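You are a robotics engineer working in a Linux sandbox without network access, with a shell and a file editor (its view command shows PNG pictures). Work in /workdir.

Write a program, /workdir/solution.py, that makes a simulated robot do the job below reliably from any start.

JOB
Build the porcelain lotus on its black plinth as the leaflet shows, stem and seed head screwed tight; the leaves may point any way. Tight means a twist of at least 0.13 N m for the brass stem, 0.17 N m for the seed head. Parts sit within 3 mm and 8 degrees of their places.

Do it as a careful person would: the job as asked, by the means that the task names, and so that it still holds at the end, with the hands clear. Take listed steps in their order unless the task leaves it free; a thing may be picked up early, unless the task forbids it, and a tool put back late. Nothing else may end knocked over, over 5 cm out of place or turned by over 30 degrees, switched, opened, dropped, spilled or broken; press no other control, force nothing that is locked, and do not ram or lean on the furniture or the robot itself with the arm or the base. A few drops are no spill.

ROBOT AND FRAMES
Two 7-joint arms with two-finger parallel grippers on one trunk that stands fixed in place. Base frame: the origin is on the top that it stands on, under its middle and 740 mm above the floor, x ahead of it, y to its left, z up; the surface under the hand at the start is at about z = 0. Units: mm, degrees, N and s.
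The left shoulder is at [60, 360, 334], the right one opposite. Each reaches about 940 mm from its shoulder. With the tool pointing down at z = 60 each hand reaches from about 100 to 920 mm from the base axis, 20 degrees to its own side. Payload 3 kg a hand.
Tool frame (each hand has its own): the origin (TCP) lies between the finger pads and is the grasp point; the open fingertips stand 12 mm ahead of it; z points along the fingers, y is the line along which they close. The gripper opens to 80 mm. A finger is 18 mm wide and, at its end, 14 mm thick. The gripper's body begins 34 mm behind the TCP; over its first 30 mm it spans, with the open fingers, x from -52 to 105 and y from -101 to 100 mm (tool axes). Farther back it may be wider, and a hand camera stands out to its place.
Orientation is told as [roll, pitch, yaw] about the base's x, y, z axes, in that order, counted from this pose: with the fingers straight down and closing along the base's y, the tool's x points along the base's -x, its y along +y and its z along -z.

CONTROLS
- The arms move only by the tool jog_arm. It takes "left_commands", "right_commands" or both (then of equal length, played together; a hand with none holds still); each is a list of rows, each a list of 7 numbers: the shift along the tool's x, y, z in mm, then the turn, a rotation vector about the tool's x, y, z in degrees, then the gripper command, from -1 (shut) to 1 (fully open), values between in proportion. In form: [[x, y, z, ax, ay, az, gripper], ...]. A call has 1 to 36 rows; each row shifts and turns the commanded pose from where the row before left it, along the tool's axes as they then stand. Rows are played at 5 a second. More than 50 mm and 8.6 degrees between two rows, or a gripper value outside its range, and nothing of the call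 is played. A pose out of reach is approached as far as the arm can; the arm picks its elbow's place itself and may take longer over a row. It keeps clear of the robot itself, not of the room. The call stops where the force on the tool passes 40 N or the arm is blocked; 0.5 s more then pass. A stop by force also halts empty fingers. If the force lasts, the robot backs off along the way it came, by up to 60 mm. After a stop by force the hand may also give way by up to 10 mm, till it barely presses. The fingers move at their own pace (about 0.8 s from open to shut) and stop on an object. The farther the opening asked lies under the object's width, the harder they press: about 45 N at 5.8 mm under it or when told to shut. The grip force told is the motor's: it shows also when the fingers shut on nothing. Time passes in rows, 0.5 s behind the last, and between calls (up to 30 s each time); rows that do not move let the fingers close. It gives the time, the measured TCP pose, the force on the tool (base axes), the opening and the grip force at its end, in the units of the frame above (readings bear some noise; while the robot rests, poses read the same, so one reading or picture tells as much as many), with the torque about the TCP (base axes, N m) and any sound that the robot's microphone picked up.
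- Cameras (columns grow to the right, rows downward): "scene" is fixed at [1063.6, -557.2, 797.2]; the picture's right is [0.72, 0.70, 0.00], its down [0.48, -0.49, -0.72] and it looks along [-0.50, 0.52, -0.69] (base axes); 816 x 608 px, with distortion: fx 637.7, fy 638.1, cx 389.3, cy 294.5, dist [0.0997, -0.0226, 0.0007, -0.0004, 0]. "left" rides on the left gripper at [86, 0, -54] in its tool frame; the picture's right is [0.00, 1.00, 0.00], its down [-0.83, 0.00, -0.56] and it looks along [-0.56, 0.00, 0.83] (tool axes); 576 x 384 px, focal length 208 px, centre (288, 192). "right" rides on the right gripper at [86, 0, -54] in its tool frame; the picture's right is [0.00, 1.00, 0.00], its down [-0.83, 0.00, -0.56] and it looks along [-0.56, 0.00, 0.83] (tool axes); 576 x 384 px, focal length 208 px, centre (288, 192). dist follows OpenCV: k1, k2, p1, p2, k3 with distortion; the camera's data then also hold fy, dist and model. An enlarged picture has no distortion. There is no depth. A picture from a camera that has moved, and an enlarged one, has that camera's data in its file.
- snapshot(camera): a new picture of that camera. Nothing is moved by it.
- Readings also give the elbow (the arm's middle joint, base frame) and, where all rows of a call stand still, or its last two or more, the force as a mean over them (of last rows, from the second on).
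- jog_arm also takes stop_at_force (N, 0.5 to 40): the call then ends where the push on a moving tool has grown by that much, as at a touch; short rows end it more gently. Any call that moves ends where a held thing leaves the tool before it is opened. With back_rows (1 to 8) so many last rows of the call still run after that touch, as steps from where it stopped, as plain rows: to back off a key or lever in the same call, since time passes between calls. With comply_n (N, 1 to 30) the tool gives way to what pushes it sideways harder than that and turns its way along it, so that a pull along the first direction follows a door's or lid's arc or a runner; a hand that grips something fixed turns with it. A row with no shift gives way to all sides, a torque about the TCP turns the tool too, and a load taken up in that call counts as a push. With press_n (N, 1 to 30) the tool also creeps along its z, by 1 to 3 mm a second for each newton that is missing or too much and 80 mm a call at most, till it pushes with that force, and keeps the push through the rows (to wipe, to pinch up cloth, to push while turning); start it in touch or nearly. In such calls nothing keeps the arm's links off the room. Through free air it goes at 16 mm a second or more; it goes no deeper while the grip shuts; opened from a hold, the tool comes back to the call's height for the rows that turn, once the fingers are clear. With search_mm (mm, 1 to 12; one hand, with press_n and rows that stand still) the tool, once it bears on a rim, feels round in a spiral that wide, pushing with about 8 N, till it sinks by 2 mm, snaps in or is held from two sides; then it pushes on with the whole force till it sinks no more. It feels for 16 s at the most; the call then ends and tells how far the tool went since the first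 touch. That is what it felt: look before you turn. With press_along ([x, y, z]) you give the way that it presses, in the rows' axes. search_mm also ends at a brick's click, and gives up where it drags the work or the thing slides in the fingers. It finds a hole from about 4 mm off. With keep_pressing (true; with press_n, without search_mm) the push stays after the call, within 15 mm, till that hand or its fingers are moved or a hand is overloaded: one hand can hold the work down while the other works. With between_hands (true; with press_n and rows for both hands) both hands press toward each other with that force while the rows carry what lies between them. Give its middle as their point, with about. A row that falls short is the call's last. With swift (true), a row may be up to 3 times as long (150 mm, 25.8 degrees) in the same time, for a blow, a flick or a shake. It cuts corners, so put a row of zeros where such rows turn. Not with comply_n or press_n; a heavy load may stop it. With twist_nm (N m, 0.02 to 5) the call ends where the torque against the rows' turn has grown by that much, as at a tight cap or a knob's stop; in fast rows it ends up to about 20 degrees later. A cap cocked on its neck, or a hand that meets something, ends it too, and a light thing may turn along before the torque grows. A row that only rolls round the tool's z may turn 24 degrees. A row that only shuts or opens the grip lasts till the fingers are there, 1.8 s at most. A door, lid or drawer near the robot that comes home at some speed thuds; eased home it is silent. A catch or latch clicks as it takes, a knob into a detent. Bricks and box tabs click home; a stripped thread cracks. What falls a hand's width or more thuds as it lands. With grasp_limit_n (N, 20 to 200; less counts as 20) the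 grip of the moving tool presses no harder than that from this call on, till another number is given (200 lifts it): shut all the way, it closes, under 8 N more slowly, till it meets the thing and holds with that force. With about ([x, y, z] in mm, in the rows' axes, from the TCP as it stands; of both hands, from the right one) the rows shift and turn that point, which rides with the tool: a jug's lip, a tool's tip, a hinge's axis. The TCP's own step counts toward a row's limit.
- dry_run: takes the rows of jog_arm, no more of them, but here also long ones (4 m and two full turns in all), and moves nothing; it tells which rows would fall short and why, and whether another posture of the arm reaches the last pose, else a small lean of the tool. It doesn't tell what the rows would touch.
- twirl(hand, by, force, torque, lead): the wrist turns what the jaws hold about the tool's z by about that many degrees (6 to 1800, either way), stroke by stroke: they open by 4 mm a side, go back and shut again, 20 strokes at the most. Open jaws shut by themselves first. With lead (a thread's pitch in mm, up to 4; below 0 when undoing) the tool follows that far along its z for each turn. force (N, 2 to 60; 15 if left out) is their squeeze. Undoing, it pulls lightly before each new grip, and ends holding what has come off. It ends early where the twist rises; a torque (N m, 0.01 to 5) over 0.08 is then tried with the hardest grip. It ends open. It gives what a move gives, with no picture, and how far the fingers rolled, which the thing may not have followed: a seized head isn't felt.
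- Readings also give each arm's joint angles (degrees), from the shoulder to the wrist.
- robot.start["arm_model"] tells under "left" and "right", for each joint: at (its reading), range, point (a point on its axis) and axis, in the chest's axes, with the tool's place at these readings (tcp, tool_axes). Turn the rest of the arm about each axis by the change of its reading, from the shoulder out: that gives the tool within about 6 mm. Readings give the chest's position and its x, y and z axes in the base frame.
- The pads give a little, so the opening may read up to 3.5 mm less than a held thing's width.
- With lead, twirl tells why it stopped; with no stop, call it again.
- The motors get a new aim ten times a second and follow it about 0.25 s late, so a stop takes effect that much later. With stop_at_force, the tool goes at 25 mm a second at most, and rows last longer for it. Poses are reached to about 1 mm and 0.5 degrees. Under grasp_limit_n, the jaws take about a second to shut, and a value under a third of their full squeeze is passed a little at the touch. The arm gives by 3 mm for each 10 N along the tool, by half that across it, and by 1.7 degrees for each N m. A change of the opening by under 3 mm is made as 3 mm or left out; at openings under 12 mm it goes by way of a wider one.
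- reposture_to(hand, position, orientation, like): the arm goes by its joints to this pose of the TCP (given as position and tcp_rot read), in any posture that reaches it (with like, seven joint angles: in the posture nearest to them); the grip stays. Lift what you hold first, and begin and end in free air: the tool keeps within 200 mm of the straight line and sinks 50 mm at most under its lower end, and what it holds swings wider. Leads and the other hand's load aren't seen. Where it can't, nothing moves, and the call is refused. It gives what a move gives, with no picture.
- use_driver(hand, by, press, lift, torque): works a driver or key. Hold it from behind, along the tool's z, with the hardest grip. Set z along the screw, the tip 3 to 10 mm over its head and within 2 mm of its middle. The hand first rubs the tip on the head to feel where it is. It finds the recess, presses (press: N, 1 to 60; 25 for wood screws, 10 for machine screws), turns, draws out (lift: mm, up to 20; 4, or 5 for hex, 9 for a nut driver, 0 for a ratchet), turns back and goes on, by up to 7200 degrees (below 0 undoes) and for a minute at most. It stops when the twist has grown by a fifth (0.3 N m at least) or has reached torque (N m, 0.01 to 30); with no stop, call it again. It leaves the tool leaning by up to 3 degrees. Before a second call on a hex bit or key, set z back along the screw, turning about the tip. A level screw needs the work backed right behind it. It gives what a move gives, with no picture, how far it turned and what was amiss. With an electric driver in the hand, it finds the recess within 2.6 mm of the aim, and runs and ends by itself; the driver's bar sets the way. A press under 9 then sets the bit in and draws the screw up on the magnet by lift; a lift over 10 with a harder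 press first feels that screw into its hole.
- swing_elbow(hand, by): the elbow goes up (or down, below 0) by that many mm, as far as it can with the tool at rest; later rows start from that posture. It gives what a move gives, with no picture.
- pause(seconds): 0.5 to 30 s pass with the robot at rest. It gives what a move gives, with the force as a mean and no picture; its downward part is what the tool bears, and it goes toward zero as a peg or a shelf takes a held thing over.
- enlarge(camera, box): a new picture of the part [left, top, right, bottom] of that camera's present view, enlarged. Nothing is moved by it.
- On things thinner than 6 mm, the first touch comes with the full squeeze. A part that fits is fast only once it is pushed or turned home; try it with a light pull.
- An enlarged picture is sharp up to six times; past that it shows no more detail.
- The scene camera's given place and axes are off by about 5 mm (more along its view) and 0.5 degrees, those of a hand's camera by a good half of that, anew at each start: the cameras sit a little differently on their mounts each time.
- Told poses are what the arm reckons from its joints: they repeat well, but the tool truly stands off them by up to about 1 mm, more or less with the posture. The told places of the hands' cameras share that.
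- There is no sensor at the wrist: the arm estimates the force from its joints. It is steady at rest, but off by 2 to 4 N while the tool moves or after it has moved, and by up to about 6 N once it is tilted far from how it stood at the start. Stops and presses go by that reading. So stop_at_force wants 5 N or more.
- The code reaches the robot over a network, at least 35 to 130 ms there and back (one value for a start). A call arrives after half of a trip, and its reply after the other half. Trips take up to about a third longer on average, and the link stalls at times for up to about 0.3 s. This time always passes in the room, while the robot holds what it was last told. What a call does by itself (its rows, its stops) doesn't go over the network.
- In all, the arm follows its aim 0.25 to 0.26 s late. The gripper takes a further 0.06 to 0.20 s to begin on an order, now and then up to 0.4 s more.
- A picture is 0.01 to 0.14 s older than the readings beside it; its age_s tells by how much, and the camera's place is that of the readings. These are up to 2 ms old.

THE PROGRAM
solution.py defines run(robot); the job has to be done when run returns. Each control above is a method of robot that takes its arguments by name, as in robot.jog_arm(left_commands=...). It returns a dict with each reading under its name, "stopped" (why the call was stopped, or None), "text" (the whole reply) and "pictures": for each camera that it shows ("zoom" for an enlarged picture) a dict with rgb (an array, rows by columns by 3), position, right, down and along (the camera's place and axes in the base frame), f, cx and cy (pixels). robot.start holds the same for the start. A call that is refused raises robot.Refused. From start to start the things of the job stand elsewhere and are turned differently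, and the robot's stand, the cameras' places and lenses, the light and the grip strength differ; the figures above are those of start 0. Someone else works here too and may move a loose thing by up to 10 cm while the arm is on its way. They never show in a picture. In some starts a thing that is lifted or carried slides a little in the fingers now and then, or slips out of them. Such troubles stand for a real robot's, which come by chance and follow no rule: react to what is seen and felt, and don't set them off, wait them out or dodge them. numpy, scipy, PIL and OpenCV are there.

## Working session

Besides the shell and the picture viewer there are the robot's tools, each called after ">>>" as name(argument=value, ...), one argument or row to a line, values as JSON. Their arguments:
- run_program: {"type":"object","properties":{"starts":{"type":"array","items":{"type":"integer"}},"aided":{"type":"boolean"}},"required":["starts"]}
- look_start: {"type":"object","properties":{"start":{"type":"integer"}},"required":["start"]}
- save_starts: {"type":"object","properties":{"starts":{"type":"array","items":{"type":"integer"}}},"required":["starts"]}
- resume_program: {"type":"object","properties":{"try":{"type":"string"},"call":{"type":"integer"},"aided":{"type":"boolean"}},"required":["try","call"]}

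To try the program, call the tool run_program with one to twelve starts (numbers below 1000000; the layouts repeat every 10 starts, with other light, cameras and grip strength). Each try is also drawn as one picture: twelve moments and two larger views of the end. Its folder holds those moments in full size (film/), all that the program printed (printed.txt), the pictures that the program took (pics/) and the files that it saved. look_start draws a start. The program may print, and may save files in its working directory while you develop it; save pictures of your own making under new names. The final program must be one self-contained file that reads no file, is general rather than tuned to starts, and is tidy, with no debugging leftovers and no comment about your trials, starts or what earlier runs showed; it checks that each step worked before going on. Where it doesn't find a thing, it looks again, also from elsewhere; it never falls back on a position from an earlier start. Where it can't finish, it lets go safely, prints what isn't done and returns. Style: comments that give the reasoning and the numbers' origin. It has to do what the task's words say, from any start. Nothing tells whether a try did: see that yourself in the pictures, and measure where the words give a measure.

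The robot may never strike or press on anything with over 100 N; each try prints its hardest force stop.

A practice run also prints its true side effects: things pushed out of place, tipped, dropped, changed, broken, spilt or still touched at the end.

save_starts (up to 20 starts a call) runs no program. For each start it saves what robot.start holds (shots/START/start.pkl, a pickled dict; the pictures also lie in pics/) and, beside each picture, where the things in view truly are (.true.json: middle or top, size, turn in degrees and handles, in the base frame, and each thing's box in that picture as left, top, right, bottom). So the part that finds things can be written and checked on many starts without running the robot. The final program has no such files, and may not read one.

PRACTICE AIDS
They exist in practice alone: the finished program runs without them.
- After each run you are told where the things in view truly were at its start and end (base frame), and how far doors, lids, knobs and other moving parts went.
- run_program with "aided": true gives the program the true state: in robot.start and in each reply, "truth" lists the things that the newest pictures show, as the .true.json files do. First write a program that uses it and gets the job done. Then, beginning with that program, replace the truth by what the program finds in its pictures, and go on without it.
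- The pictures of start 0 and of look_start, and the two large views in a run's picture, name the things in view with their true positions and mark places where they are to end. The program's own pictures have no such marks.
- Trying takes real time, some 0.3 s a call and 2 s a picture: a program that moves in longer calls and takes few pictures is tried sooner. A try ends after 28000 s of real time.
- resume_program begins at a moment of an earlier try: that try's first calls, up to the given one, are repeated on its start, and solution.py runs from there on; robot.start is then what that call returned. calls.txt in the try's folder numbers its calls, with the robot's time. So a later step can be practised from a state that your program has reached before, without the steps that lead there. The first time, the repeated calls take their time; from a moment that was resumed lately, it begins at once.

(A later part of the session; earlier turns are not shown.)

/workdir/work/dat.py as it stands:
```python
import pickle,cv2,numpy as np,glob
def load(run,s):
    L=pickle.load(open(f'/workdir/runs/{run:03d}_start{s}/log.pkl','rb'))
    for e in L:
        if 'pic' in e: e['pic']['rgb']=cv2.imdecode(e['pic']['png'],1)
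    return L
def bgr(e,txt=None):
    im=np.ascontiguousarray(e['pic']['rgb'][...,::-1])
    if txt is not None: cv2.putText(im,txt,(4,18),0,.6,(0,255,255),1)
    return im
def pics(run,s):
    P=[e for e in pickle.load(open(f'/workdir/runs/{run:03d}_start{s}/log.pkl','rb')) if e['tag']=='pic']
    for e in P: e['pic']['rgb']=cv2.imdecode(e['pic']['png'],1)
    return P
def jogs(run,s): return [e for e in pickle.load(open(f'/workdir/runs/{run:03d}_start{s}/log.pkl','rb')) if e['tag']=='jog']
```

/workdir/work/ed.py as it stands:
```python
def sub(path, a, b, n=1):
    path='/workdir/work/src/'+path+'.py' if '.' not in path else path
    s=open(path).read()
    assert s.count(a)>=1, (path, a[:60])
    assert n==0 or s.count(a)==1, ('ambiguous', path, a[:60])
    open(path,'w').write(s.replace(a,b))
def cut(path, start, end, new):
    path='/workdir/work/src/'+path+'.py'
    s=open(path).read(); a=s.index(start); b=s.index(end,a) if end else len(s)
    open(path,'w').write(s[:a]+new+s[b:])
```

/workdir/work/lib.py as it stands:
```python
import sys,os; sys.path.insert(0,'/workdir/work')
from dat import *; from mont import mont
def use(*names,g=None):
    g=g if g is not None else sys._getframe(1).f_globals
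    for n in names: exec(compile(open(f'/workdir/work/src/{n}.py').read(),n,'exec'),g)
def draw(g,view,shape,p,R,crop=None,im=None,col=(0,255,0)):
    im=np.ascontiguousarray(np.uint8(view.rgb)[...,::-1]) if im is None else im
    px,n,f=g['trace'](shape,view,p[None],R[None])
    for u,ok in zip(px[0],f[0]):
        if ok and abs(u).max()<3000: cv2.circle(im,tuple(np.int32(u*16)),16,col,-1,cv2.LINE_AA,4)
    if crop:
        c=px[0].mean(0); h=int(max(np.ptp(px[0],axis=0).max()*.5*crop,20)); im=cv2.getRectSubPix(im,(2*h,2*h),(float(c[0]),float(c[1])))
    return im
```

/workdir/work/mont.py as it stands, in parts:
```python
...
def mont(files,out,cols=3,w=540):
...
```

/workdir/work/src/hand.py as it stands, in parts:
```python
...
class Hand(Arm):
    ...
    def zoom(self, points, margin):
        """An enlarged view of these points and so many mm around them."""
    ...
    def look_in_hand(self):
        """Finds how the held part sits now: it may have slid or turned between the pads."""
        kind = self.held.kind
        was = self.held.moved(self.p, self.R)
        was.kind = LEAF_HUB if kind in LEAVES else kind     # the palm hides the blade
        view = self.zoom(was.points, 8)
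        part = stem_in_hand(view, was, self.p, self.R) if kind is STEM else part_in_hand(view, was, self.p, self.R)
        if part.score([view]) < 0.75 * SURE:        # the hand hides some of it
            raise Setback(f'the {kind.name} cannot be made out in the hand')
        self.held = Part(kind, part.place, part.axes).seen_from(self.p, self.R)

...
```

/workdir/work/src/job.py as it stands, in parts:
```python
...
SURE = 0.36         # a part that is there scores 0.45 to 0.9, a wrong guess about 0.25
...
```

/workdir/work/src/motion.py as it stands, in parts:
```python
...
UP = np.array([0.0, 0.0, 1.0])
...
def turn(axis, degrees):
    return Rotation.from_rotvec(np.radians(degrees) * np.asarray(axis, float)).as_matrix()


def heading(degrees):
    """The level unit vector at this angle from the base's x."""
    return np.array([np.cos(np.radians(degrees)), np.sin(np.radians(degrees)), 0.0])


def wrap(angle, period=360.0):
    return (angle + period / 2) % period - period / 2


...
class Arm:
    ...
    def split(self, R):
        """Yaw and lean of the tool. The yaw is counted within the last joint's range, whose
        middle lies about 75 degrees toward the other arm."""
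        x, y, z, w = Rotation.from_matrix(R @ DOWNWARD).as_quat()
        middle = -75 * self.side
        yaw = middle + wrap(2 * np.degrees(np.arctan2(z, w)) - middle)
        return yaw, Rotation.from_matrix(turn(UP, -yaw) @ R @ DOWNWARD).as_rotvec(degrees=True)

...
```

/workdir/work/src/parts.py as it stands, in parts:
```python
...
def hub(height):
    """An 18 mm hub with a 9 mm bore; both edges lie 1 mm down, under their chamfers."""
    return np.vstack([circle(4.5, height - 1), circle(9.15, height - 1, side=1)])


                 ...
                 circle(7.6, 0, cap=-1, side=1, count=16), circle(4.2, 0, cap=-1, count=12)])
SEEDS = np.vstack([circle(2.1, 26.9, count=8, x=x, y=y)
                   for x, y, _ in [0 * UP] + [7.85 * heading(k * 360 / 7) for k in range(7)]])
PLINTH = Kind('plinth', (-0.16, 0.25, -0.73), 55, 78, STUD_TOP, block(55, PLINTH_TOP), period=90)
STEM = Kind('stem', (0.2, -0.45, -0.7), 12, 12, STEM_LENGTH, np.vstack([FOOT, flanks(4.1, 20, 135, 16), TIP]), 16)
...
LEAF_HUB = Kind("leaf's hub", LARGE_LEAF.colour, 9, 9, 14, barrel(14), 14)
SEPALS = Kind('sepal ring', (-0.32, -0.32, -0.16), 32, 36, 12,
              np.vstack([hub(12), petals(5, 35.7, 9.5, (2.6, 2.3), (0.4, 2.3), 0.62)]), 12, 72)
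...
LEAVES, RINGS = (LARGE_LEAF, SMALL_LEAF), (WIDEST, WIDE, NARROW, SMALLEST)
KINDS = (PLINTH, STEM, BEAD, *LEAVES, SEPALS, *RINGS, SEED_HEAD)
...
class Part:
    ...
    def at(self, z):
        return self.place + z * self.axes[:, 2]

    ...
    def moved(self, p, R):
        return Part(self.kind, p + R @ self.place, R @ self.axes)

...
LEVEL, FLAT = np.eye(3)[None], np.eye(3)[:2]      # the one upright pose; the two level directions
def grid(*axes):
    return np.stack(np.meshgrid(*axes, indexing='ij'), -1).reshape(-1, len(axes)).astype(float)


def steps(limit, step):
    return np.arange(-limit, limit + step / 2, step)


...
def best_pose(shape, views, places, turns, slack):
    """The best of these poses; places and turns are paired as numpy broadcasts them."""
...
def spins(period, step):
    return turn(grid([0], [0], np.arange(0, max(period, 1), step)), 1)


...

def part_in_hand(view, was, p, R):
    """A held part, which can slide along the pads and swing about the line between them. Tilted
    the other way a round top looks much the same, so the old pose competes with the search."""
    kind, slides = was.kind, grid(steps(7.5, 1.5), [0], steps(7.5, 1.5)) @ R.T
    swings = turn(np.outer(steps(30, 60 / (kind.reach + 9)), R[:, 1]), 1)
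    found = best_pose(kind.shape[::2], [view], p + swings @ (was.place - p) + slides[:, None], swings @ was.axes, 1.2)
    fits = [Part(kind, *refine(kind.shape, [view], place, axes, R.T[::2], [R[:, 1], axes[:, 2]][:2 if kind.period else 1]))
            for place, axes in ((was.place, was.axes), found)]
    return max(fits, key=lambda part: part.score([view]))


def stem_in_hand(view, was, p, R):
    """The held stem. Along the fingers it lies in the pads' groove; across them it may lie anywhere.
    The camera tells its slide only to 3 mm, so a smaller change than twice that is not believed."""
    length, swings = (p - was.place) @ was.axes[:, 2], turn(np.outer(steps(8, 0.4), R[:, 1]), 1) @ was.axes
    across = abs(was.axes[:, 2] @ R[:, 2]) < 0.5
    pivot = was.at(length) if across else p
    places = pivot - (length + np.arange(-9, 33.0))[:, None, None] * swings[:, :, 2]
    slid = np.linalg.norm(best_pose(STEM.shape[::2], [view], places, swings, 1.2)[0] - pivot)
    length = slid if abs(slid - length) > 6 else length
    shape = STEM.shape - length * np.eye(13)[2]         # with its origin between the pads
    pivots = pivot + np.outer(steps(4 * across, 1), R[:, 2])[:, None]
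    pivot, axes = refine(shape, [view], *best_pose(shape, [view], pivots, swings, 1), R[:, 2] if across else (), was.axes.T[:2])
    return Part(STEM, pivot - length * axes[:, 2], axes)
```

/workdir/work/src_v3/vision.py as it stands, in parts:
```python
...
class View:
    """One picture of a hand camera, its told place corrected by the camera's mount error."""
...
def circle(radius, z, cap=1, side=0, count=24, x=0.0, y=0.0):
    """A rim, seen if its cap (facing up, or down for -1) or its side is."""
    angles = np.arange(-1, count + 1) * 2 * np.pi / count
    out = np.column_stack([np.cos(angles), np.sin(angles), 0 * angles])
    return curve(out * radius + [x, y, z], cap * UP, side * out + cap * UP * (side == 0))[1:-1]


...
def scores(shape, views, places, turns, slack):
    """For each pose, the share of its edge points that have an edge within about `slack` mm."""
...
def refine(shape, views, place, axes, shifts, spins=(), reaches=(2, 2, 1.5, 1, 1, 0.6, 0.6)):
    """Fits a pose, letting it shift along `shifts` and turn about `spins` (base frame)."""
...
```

```bash
cd /workdir/work; cp -r src src_v4; cat ed.py; cat > e3.py <<'E'
from ed import *
cut('parts','def part_in_hand(','def stem_in_hand(','''def part_in_hand(view, was, R):
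    """Score and pose of a held part, which may have slid along the pads, swung about the line
    between them, or turned. A ring's petals are modelled only to 2 mm, so they tell just its turn.
    Its hub alone gives no distance, but it lies in the pads' groove and can only slide down."""
    kind, up = was.kind, was.axes[:, 2]
    core = np.vstack([hub(0), circle(5.8, 0), circle(8, 0)]) if kind in (SEPALS, *RINGS) else kind.shape - kind.height * np.eye(13)[2]
    ways = np.array([up] if kind in (SEPALS, *RINGS[:3]) else [up, np.cross(R[:, 1], up)])
    tops = was.at(kind.height) + grid(np.arange(-9, 3.5, 0.75), steps(4.5, 0.75))[:, :len(ways)] @ ways
    fits = []
    for swings, doubt in ((steps(0, 1), 0), (steps(20, 5), 0.08)):       # swung far, a round top looks the same again
        turns = turn(np.outer(swings, R[:, 1]), 1) @ was.axes
        top, axes = best_pose(core, [view], np.unique(tops, axis=0)[:, None], turns, 0.7)
        top, axes = refine(core, [view], top, axes, ways, R[:, 1], (1, 1, 0.6, 0.6, 0.4))
        fits.append((scores(core, [view], top[None], axes[None], 0.3)[0] - doubt, top - kind.height * axes[:, 2], axes))
    score, place, axes = max(fits, key=lambda fit: fit[0])
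    if kind.period:
        place, axes = best_pose(kind.shape, [view], place, axes @ spins(kind.period, 2), 1.5)
        place, axes = refine(kind.shape, [view], place, axes, (), axes[:, 2])
    return score, Part(kind, place, axes)


''')
sub('hand','''        kind = self.held.kind
        was = self.held.moved(self.p, self.R)
        was.kind = LEAF_HUB if kind in LEAVES else kind     # the palm hides the blade
        view = self.zoom(was.points, 8)
        part = stem_in_hand(view, was, self.p, self.R) if kind is STEM else part_in_hand(view, was, self.p, self.R)
        if part.score([view]) < 0.75 * SURE:        # the hand hides some of it
''','''        kind = self.held.kind
        shown = Part(LEAF_HUB if kind in LEAVES else kind, self.held.place, self.held.axes)     # the palm hides the blade
        view = self.zoom(shown.moved(self.p, self.R).points, 8)
        was = shown.moved(self.p, self.R)
        score, part = stem_in_hand(view, was, self.p, self.R) if kind is STEM else part_in_hand(view, was, self.R)
        if score < 0.75 * SURE:        # the hand hides some of it
''')
sub('parts','''    return Part(STEM, pivot - length * axes[:, 2], axes)''','''    stem = Part(STEM, pivot - length * axes[:, 2], axes)
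    return stem.score([view]), stem''')
E
python3 e3.py; cat > t_h8.py <<'E'
from lib import *
use('motion','vision','parts','hand')
from collections import defaultdict
import time
np.set_printoptions(suppress=True, precision=1, linewidth=220)
D=pickle.load(open('hand.pkl','rb')); K={k.name:k for k in KINDS}
NAMES = {'bead': 'bead', 'large leaf': 'large', 'small leaf': 'small lotus', 'sepal ring': 'sepal', 'widest ring': 'widest','wide ring': 'wide p', 'narrow ring': 'narrow', 'smallest ring': 'smallest', 'seed head': 'seed'}
res=defaultdict(list); rng=np.random.default_rng(0); t0=time.time()
for e in D:
    e['pic']['rgb']=cv2.imdecode(e['pic']['png'],1); v=View(e['pic'],e['mount']); p,R=e['p'],e['R']
    kind=K[e['picked'][0]]; was=Part(LEAF_HUB if kind in LEAVES else kind,*e['picked'][1:]).moved(p,R)
    T=min([t for t in e['truth'] if NAMES[kind.name] in t['name']],key=lambda t:np.linalg.norm(t['centre']-p))
    s,a=part_in_hand(v,was,R)
    S=turn(R[:,1],rng.choice([-14,14])); top=was.at(was.kind.height)
    w2=Part(was.kind,top+S@(was.place-top)+rng.choice([0,-1.5])*UP,S@was.axes); s2,b=part_in_hand(v,w2,R)
    d=(a.at(was.kind.height)-top)
    res[was.kind.name].append([e['s'],e['n'],s,a.tilt-min(T['tilt'],180-T['tilt']) if a.tilt<45 else 0,wrap(a.yaw-T['yaw'],was.kind.period) if was.kind.period else 0,d@np.cross(R[:,1],was.axes[:,2]),d@was.axes[:,2],np.degrees(np.arccos(min(1,a.axes[:,2]@b.axes[:,2])))]); del e['pic']['rgb']
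print(time.time()-t0)
for k,r in res.items():
    r=np.array(r); print(k,len(r),'score',np.percentile(r[:,2],[0,5,50]).round(2).tolist(),'tilt/yaw/side/up',np.median(r[:,3:7],0),r[:,3:7].std(0),'swung prior missed',(r[:,7]>4).sum())
    print('   ',' '.join(f'{a[0]:.0f}#{a[1]:.0f}:{a[2]:.2f},{a[3]:.0f},{a[4]:.0f},{a[5]:.0f},{a[6]:.0f}' for a in r if abs(a[3])>3.5 or abs(a[4])>3.5 or abs(a[5])>1.8))
E
python3 t_h8.py
```

```text
def sub(path, a, b, n=1):
    path='/workdir/work/src/'+path+'.py' if '.' not in path else path
    s=open(path).read()
    assert s.count(a)>=1, (path, a[:60])
    assert n==0 or s.count(a)==1, ('ambiguous', path, a[:60])
    open(path,'w').write(s.replace(a,b))
def cut(path, start, end, new):
    path='/workdir/work/src/'+path+'.py'
    s=open(path).read(); a=s.index(start); b=s.index(end,a) if end else len(s)
    open(path,'w').write(s[:a]+new+s[b:])
51.90644669532776
bead 92 score [0.55, 0.59, 0.64] tilt/yaw/side/up [0.3 0.  0.3 0.3] [0.5 0.  0.5 0.8] swung prior missed 16
    55#98:0.55,3,0,3,-5
leaf's hub 86 score [0.59, 0.61, 0.66] tilt/yaw/side/up [0.4 0.  0.3 0.6] [0.8 0.  0.5 0.6] swung prior missed 37
    53#58:0.62,-5,0,1,-2 59#64:0.72,0,0,2,0
sepal ring 30 score [0.57, 0.57, 0.61] tilt/yaw/side/up [0.4 0.6 0.  1. ] [0.5 3.  0.  1.2] swung prior missed 1
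    48#112:0.65,-0,7,-0,1 51#85:0.61,0,6,0,1 51#87:0.60,1,6,-0,1 55#106:0.58,1,5,-0,1 57#97:0.57,0,8,0,1 57#99:0.57,0,7,-0,1 58#82:0.62,0,7,0,1 58#84:0.62,1,7,0,1 59#82:0.61,1,5,-0,2
widest ring 29 score [0.1, 0.34, 0.55] tilt/yaw/side/up [ 1.  -0.1  0.   1.6] [9.2 2.9 0.  2.1] swung prior missed 16
    40#100:0.10,-44,-15,0,4 43#87:0.73,1,-5,0,1 48#124:0.25,20,-0,0,-7
wide ring 28 score [0.46, 0.47, 0.51] tilt/yaw/side/up [ 0.9  0.2 -0.   1.5] [0.9 0.9 0.  0.5] swung prior missed 3
    
narrow ring 25 score [0.53, 0.54, 0.66] tilt/yaw/side/up [ 0.4  0.8 -0.   1.6] [0.7 1.9 0.  0.8] swung prior missed 6
    55#136:0.76,0,4,-0,2 56#130:0.57,1,-4,-0,1 58#121:0.77,-1,4,-0,2 58#123:0.76,1,5,-0,2
smallest ring 24 score [0.78, 0.79, 0.85] tilt/yaw/side/up [0.  2.8 0.3 0.9] [0.4 1.3 0.4 0.3] swung prior missed 0
    56#138:0.83,1,4,0,1 57#139:0.89,-0,4,-0,1 58#132:0.85,0,6,-0,1 58#134:0.85,0,4,-0,1
seed head 14 score [0.43, 0.47, 0.68] tilt/yaw/side/up [ 0.6  0.  -0.5  0.7] [0.6 0.3 0.5 0.3] swung prior missed 1
    
```

```bash
cd /workdir/work; cat > t_h9.py <<'E'
from lib import *
use('motion','vision','parts','hand')
from collections import defaultdict
np.set_printoptions(suppress=True, precision=1, linewidth=220)
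D=pickle.load(open('hand.pkl','rb')); K={k.name:k for k in KINDS}
NAMES = {'sepal ring': 'sepal', 'widest ring': 'widest','wide ring': 'wide p', 'narrow ring': 'narrow', 'smallest ring': 'smallest'}
res=defaultdict(list)
for e in D:
    kind=K[e['picked'][0]]
    if kind.name not in NAMES or (e['s'],e['n']) in ((40,100),(48,124)): continue
    e['pic']['rgb']=cv2.imdecode(e['pic']['png'],1); v=View(e['pic'],e['mount']); p,R=e['p'],e['R']
    was=Part(kind,*e['picked'][1:]).moved(p,R)
    T=min([t for t in e['truth'] if NAMES[kind.name] in t['name']],key=lambda t:np.linalg.norm(t['centre']-p))
    s,a=part_in_hand(v,was,R); row=[]
    err=lambda ax: wrap(Part(kind,a.place,ax).yaw-T['yaw'],kind.period)
    row.append(err(a.axes)); up=a.axes[:,2]
    row.append(err(refine(kind.shape,[v],a.place,a.axes,R.T[::2],up)[1]))
    row.append(err(refine(kind.shape,[v],a.place,a.axes,R.T[::2],[R[:,1],up])[1]))
    low=a.place-1.5*up
    row.append(err(refine(kind.shape,[v],low,a.axes,(),up)[1]))
    pts=kind.shape[48:]; 
    for sel in ((np.arange(len(pts))%7<3),):
        tips=pts[sel]; row.append(err(refine(tips,[v],*best_pose(tips,[v],low,a.axes@spins(kind.period,2),1.2),R.T[::2],up)[1]))
        far=lambda ax: tips[((tips[:,:3]@ax.T)@R[:,0])<0.3*kind.reach]
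        row.append(err(refine(far(a.axes),[v],low,a.axes,R.T[::2],up)[1]))
    row.append(err(was.axes))
    res[kind.name].append(row); del e['pic']['rgb']
for k,r in res.items():
    r=np.array(r); print(f'{k:14s} mean',r.mean(0),'sd',r.std(0),'max',abs(r).max(0))
E
python3 t_h9.py
```

```text
sepal ring     mean [ 2.1  2.4  2.3  0.6 -0.   0.6 -0.2] sd [3.  2.6 3.2 1.  1.4 4.3 1.5] max [ 7.9  7.6  7.8  2.   3.5 11.5  4.4]
widest ring    mean [-0.2 -0.2 -0.2 -0.2  0.5 -0.1  0.2] sd [1.2 1.1 1.1 1.  1.5 1.1 0.6] max [4.8 4.4 4.7 4.5 4.5 4.3 1.3]
wide ring      mean [0.2 0.4 0.4 0.3 0.2 0.3 0.1] sd [0.9 1.  0.9 0.5 0.4 0.5 0.4] max [2.7 2.1 2.  1.8 1.5 1.9 0.9]
narrow ring    mean [ 1.1  1.   0.9  0.3  0.4  0.9 -0.7] sd [1.9 1.6 1.5 1.1 0.9 1.4 2. ] max [5.3 4.1 4.1 4.  2.3 5.8 6.3]
smallest ring  mean [ 2.6  2.5  2.1  0.3  0.3  1.  -0.9] sd [1.3 1.3 1.3 0.7 0.7 0.4 0.9] max [5.9 6.2 5.8 1.8 1.5 1.7 1.9]
```

```bash
cd /workdir/work; cat > e4.py <<'E'
from ed import *
sub('parts',"""    core = np.vstack([hub(0), circle(5.8, 0), circle(8, 0)]) if kind in (SEPALS, *RINGS) else kind.shape - kind.height * np.eye(13)[2]
""","""    core = (HUB_TOP if kind in (SEPALS, *RINGS) else kind.shape - kind.height * np.eye(13)[2])      # origin at the top
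""")
sub('parts',"""SEEDS = np.vstack(""","""HUB_TOP = np.vstack([hub(1.3), circle(5.8, 1.3), circle(8, 1.3)])      # in the hand it shows 1.3 mm too high
SEEDS = np.vstack(""")
sub('parts',"core = (HUB_TOP if kind in (SEPALS, *RINGS) else kind.shape - kind.height * np.eye(13)[2])  ","core = HUB_TOP if kind in (SEPALS, *RINGS) else kind.shape - kind.height * np.eye(13)[2]  ")
E
python3 e4.py; python3 t_h8.py | grep -A1 ring; cat t_insp.py | head -30; grep -h "fit_plinth" ../runs/020_start5*/log.txt | awk '{for(i=1;i<=NF;i++) if($i=="fit_plinth") print $(i+1)}' | sort | uniq -c | tr '\n' ' '
```

```text
sepal ring 30 score [0.57, 0.57, 0.61] tilt/yaw/side/up [ 0.4  0.7  0.  -0.4] [0.5 1.2 0.  1.2] swung prior missed 2
    
widest ring 29 score [0.11, 0.33, 0.56] tilt/yaw/side/up [ 1.  -0.1  0.   0.2] [9.3 3.6 0.  2.2] swung prior missed 18
    40#100:0.11,-45,-18,-0,2 48#124:0.25,20,-6,-0,-9
wide ring 28 score [0.46, 0.47, 0.51] tilt/yaw/side/up [ 0.9  0.1 -0.   0.2] [0.9 0.4 0.  0.5] swung prior missed 2
    
narrow ring 25 score [0.53, 0.55, 0.66] tilt/yaw/side/up [0.3 0.2 0.  0.3] [0.7 0.6 0.  0.8] swung prior missed 2
    
smallest ring 24 score [0.78, 0.79, 0.85] tilt/yaw/side/up [ 0.  -0.1  0.3 -0.4] [0.4 0.7 0.4 0.3] swung prior missed 0
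    
from lib import *
use('motion','vision','parts','hand')
np.set_printoptions(suppress=True, precision=1, linewidth=200)
N={'sepal ring': ('sepal',128), 'widest ring': ('widest',140),'wide ring': ('wide p',155), 'narrow ring': ('narrow',170), 'smallest ring': ('smallest',185)}
K={k.name:k for k in KINDS}
for e in pickle.load(open('insp019.pkl','rb')):
    if e['step'][1] not in N: continue
    kind=K[e['step'][1]]; nm,level=N[kind.name]
    e['pic']['rgb']=cv2.imdecode(e['pic']['png'],1); v=View(e['pic'],e['mount'])
    T=[t for t in e['truth'] if nm in t['name']]; pl=[t for t in e['truth'] if 'plinth' in t['name']][0]
    if not T or T[0]['centre'][2]<100: continue
    t=T[0]
    pp,pa=refine(PLINTH.shape,[v],np.array(pl['centre'])*[1,1,0],turn(UP,pl['yaw']),FLAT,UP,(4,3,2,1.5,1,1))
    heights=np.arange(level-6,211,1.5); places=pp+grid(steps(1,1),[0],heights)[:,None]
    place,axes=best_pose(kind.shape[::2],[v],places,spins(kind.period,4),1.2)
    a=Part(kind,*refine(kind.shape,[v],place,axes,np.eye(3)[::2],UP))
    b=Part(kind,*refine(kind.shape,[v],a.place,a.axes,np.eye(3)[::2],np.eye(3)))
    print(e['s'],kind.name[:6],*[f"| z {q.place[2]-level:4.1f} yaw {wrap(q.yaw-t['yaw'],kind.period):4.1f} tilt {q.tilt:3.1f} s {q.score([v]):.2f}" for q in (a,b)], 'plinth',round(wrap(Part(PLINTH,pp,pa).yaw-pl['yaw'],90),1))
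      1 0.23       1 0.24       1 0.25       1 0.26       1 0.30       1 0.32       3 0.33       1 0.34       1 0.35       6 0.36       3 0.37       2 0.38       4 0.39       4 0.40       4 0.41       1 0.42       2 0.43       4 0.44       3 0.46       2 0.47       3 0.48       6 0.49       4 0.50       2 0.51       6 0.52       1 0.53       3 0.54       8 0.55       6 0.56       3 0.57       8 0.58       9 0.59       8 0.60      12 0.61      24 0.62      25 0.63      34 0.64      50 0.65      43 0.66      20 0.67      21 0.68      15 0.69       6 0.70       3 0.71       6 0.72       4 0.73       8 0.74       2 0.75      15 0.76       8 0.77       7 0.78       5 0.79 
```

```bash
cd /workdir/work; cat > t_pl.py <<'E'
from lib import *
use('motion','vision','parts','hand')
from collections import defaultdict
np.set_printoptions(suppress=True, precision=2, linewidth=220)
res=defaultdict(list); rng=np.random.default_rng(1)
def fit(view,near):
    places = near * [1, 1, 0] + grid(steps(33, 3), steps(33, 3), [0])[:, None]
    place, axes = best_pose(PLINTH.shape[::2], [view], places, spins(90, 4), 2.5)
    a = Part(PLINTH, *refine(PLINTH.shape, [view], place, axes, FLAT, UP, (4, 3, 2, 1.5, 1, 1)))
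    b = Part(PLINTH, *refine(PLINTH.shape, [view], a.place, a.axes, np.eye(3), UP, (3,2, 1.5, 1, 1,.6)))
    return a,a.score([view]),b.score([view]),scores(PLINTH.shape,[view],a.place[None],a.axes[None],1.5)[0],b.place[2]
for s in (50,53,54,56,57,58):
    P=pics(20,s)
    for e in P:
        c=e['ctx'].split('/')[-1]
        if c not in ('side_view','find_plinth','hold_plinth') or (c!='hold_plinth' and rng.random()<.72): continue
        T=[t for t in e['truth'] if 'plinth' in t['name']]
        if not T: continue
        t=np.array(T[0]['centre'])*[1,1,0]; v=View(e['pic'],e['mount'])
        a,*sc=fit(v,t); w,*sw=fit(v,t+65*heading(rng.uniform(0,360)))
        res[c].append([s,e['n'],np.linalg.norm(a.place-t),*sc,np.linalg.norm(w.place-t),*sw])
for k,r in res.items():
    r=np.array(r); ok=r[:,2]<6; bad=r[:,7]>8
    print(k,len(r),'off',[(int(a[0]),int(a[1]),round(a[2]),*a[3:6].round(2).tolist()) for a in r[~ok]]); print(' true min',r[ok,3:6].min(0),'10%',np.percentile(r[ok,3:6],10,axis=0),'err',np.percentile(r[ok,2],[50,90,100]),'z',np.percentile(r[ok,6],[0,50,100]),' wrong max',r[bad,8:11].max(0),'90%',np.percentile(r[bad,8:11],90,axis=0))
E
time python3 t_pl.py
```

```text
hold_plinth 12 off [(54, 139, 6, 0.46, 0.47, 0.5), (54, 141, 7, 0.46, 0.47, 0.48)]
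 true min [0.45 0.45 0.48] 10% [0.47 0.48 0.51] err [0.88 2.22 2.22] z [-1.05  0.24  1.27]  wrong max [0.33 0.33 0.34] 90% [0.3  0.3  0.33]
find_plinth 35 off [(50, 159, 19, 0.42, 0.42, 0.42)]
 true min [0.36 0.35 0.36] 10% [0.44 0.44 0.44] err [3.94 5.24 5.58] z [-4.07  0.59  2.22]  wrong max [0.4 0.4 0.4] 90% [0.36 0.36 0.36]
side_view 38 off []
 true min [0.55 0.55 0.57] 10% [0.62 0.62 0.61] err [1.4  2.79 5.25] z [-2.6   0.34  1.81]  wrong max [0.41 0.47 0.42] 90% [0.36 0.37 0.37]
real	0m38.107s
user	0m37.987s
sys	0m0.915s
```

```bash
cd /workdir/work; cat > t_pl2.py <<'E'
from lib import *
use('motion','vision','parts','hand')
ims=[]
for s,n in ((54,139),(56,151),(50,159),(50,152),(56,123),(54,17)):
    P=pics(20,s); e=P[n]
    if n==17: e=[e for e in P if e['ctx'].endswith('hold_plinth')][0]
    T=[t for t in e['truth'] if 'plinth' in t['name']][0]; v=View(e['pic'],e['mount'])
    im=draw(globals(),v,PLINTH.shape,np.array(T['centre'])*[1,1,0],turn(UP,T['yaw'])); cv2.putText(im,f"{s} {e['n']} {e['ctx'].split('/')[-1]}",(4,18),0,.6,(0,255,255),1); ims.append(im)
mont(ims,'a.png',3,480)
E
python3 t_pl2.py
```

```text
(no output)
```

View /workdir/work/a.png

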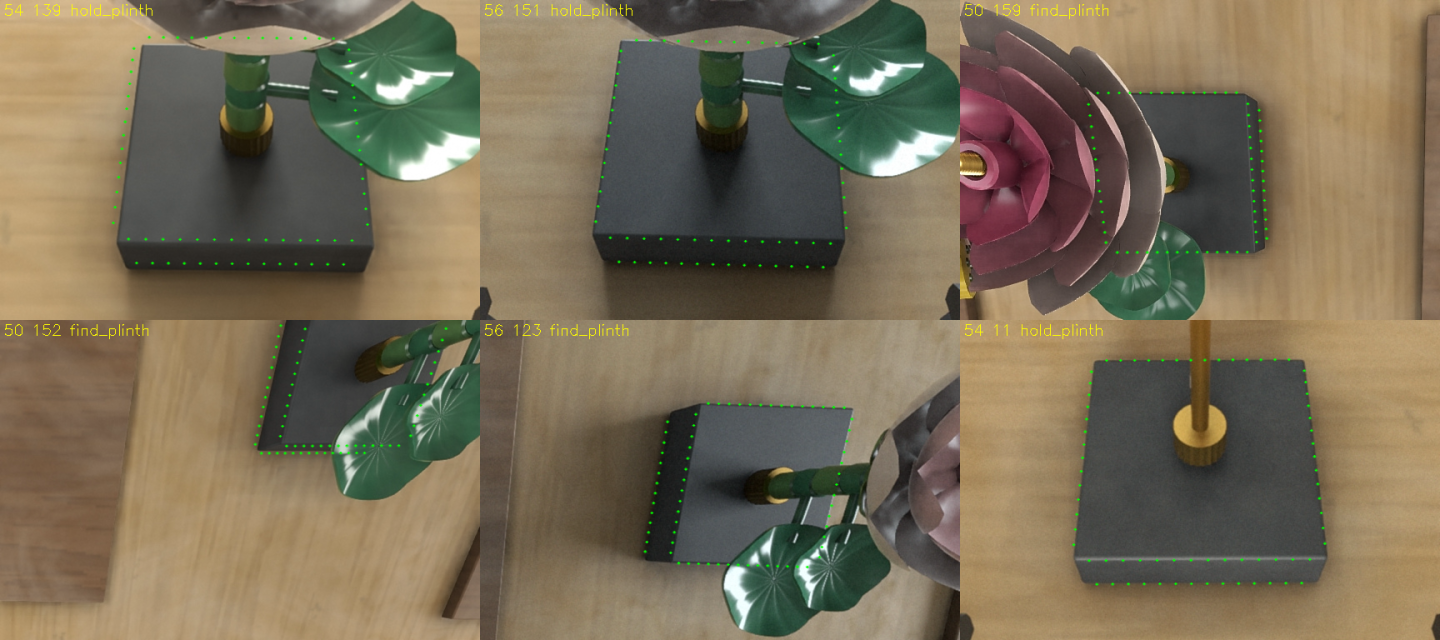

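```bash
cd /workdir/work; awk -F'[][]' '$2+0>218 && $2+0<262' ../runs/020_start57/log.txt | grep -v "ALL\|fit_plinth\|inspect" | cut -c1-190; head -3 ../runs/020_start54/log.txt | tail -2; grep -E "line_up|post" ../runs/020_start54/log.txt | sed 's/ax \[[^]]*\]//' | cut -c1-130 | head -8; python3 - <<'E'
from dat import *
for s in (51,59):
    J=jogs(20,s); print([round(e['r'][('left' if e['hand']=='right' else 'right')+'_force'][2]) for e in J if e['ctx'] in ('stroke','tighten_foot') and 'grasp_limit_n' in e['opts']])
E
```

```text
[ 218.4] == 2 large leaf elbows [[143.2, -349.9, 649.9], [165.0, 355.9, 643.0]]
[ 226.0]   #40 recognise large leaf at [ 608.   -342.84   20.  ] 0.77 large leaf [ 611.14 -280.28   10.  ] ax [ 0.  -0.  57.3] yaw -92.5 TRUE [608.0, -327.0, 17.0] yaw -92.0 tilt 0
[ 226.0]   grasp right [ 611.14 -280.28   27.5 ] -83 [-0. 40. -0.] out [0. 0. 0.]
[ 232.2]   #41 line_up 0.10 large leaf [ 610.42 -279.59   10.  ] ax [ 0.  -0.  57.3] yaw -93.7 TRUE [595.0, -265.0, 17.0] yaw -97.0 tilt 0
[ 232.2] SETBACK in line_up the large leaf is no longer where it was
[ 251.4]   #48 recognise large leaf at [ 594.   -281.83   20.  ] 0.79 large leaf [ 601.74 -218.99   10.  ] ax [ 0.  -0.  57.3] yaw -97.7 TRUE [595.0, -265.0, 17.0] yaw -97.0 tilt 0
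[ 251.4]   grasp right [ 601.74 -218.99   27.5 ] -78 [-0. 40. -0.] out [0. 0. 0.]
[ 258.2]   #49 line_up 0.70 large leaf [ 600.05 -220.15   10.  ] ax [ 0.  -0.  57.3] yaw -97.3 TRUE [595.0, -265.0, 17.0] yaw -97.0 tilt 0
[   1.2] mount right [ 0.45 -1.4   0.97  0.    0.   -0.27]
[   3.2] mount left [-0.52 -1.3  -1.72  0.    0.    0.07]
[  16.0]   #7 line_up 0.65 stem [ 397.62 -229.81   10.  ]  yaw -0.0 TRUE [395.0, -230.0, 101.0] yaw 180.0 tilt 0
[  29.5]   #9 post [471.32  -8.27   0.  ] plinth [473.65  -5.77   0.  ]
[ 198.9]   #31 line_up 0.66 bead [ 491.75 -220.35   10.  ]  yaw 0.0 TRUE [490.0, -220.0, 19.0] yaw 90.0 tilt 0
[ 210.4]   #33 post [471.04  -9.97   0.  ] plinth [473.61  -6.06   0.  ]
[ 239.6]   #41 line_up 0.66 large leaf [ 611.02 -281.18   10.  ]  yaw -92.6 TRUE [608.0, -327.0, 17.0] yaw -92.0 tilt 0
[ 254.3]   #43 post [470.78  -9.27   0.  ] plinth [473.39  -5.93   0.  ]
[ 282.3]   #51 line_up 0.67 bead [ 556.86 -220.34   10.  ]  yaw -0.0 TRUE [555.0, -220.0, 19.0] yaw 90.0 tilt 0
[ 295.5]   #53 post [471.   -10.02   0.  ] plinth [473.13  -5.84   0.  ]
[22, 22, 22, 22, 22, 22, 22, 22, 22, 21, 21, 21, 21, 21, 21, 21, 21, 21, 21, 21, 21, 21, 21]
[22, 22, 22, 22, 22, 22, 24, 23, 23, 22, 22, 21, 21, 22, 22, 22, 22, 22, 22, 22, 21, 22]
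```

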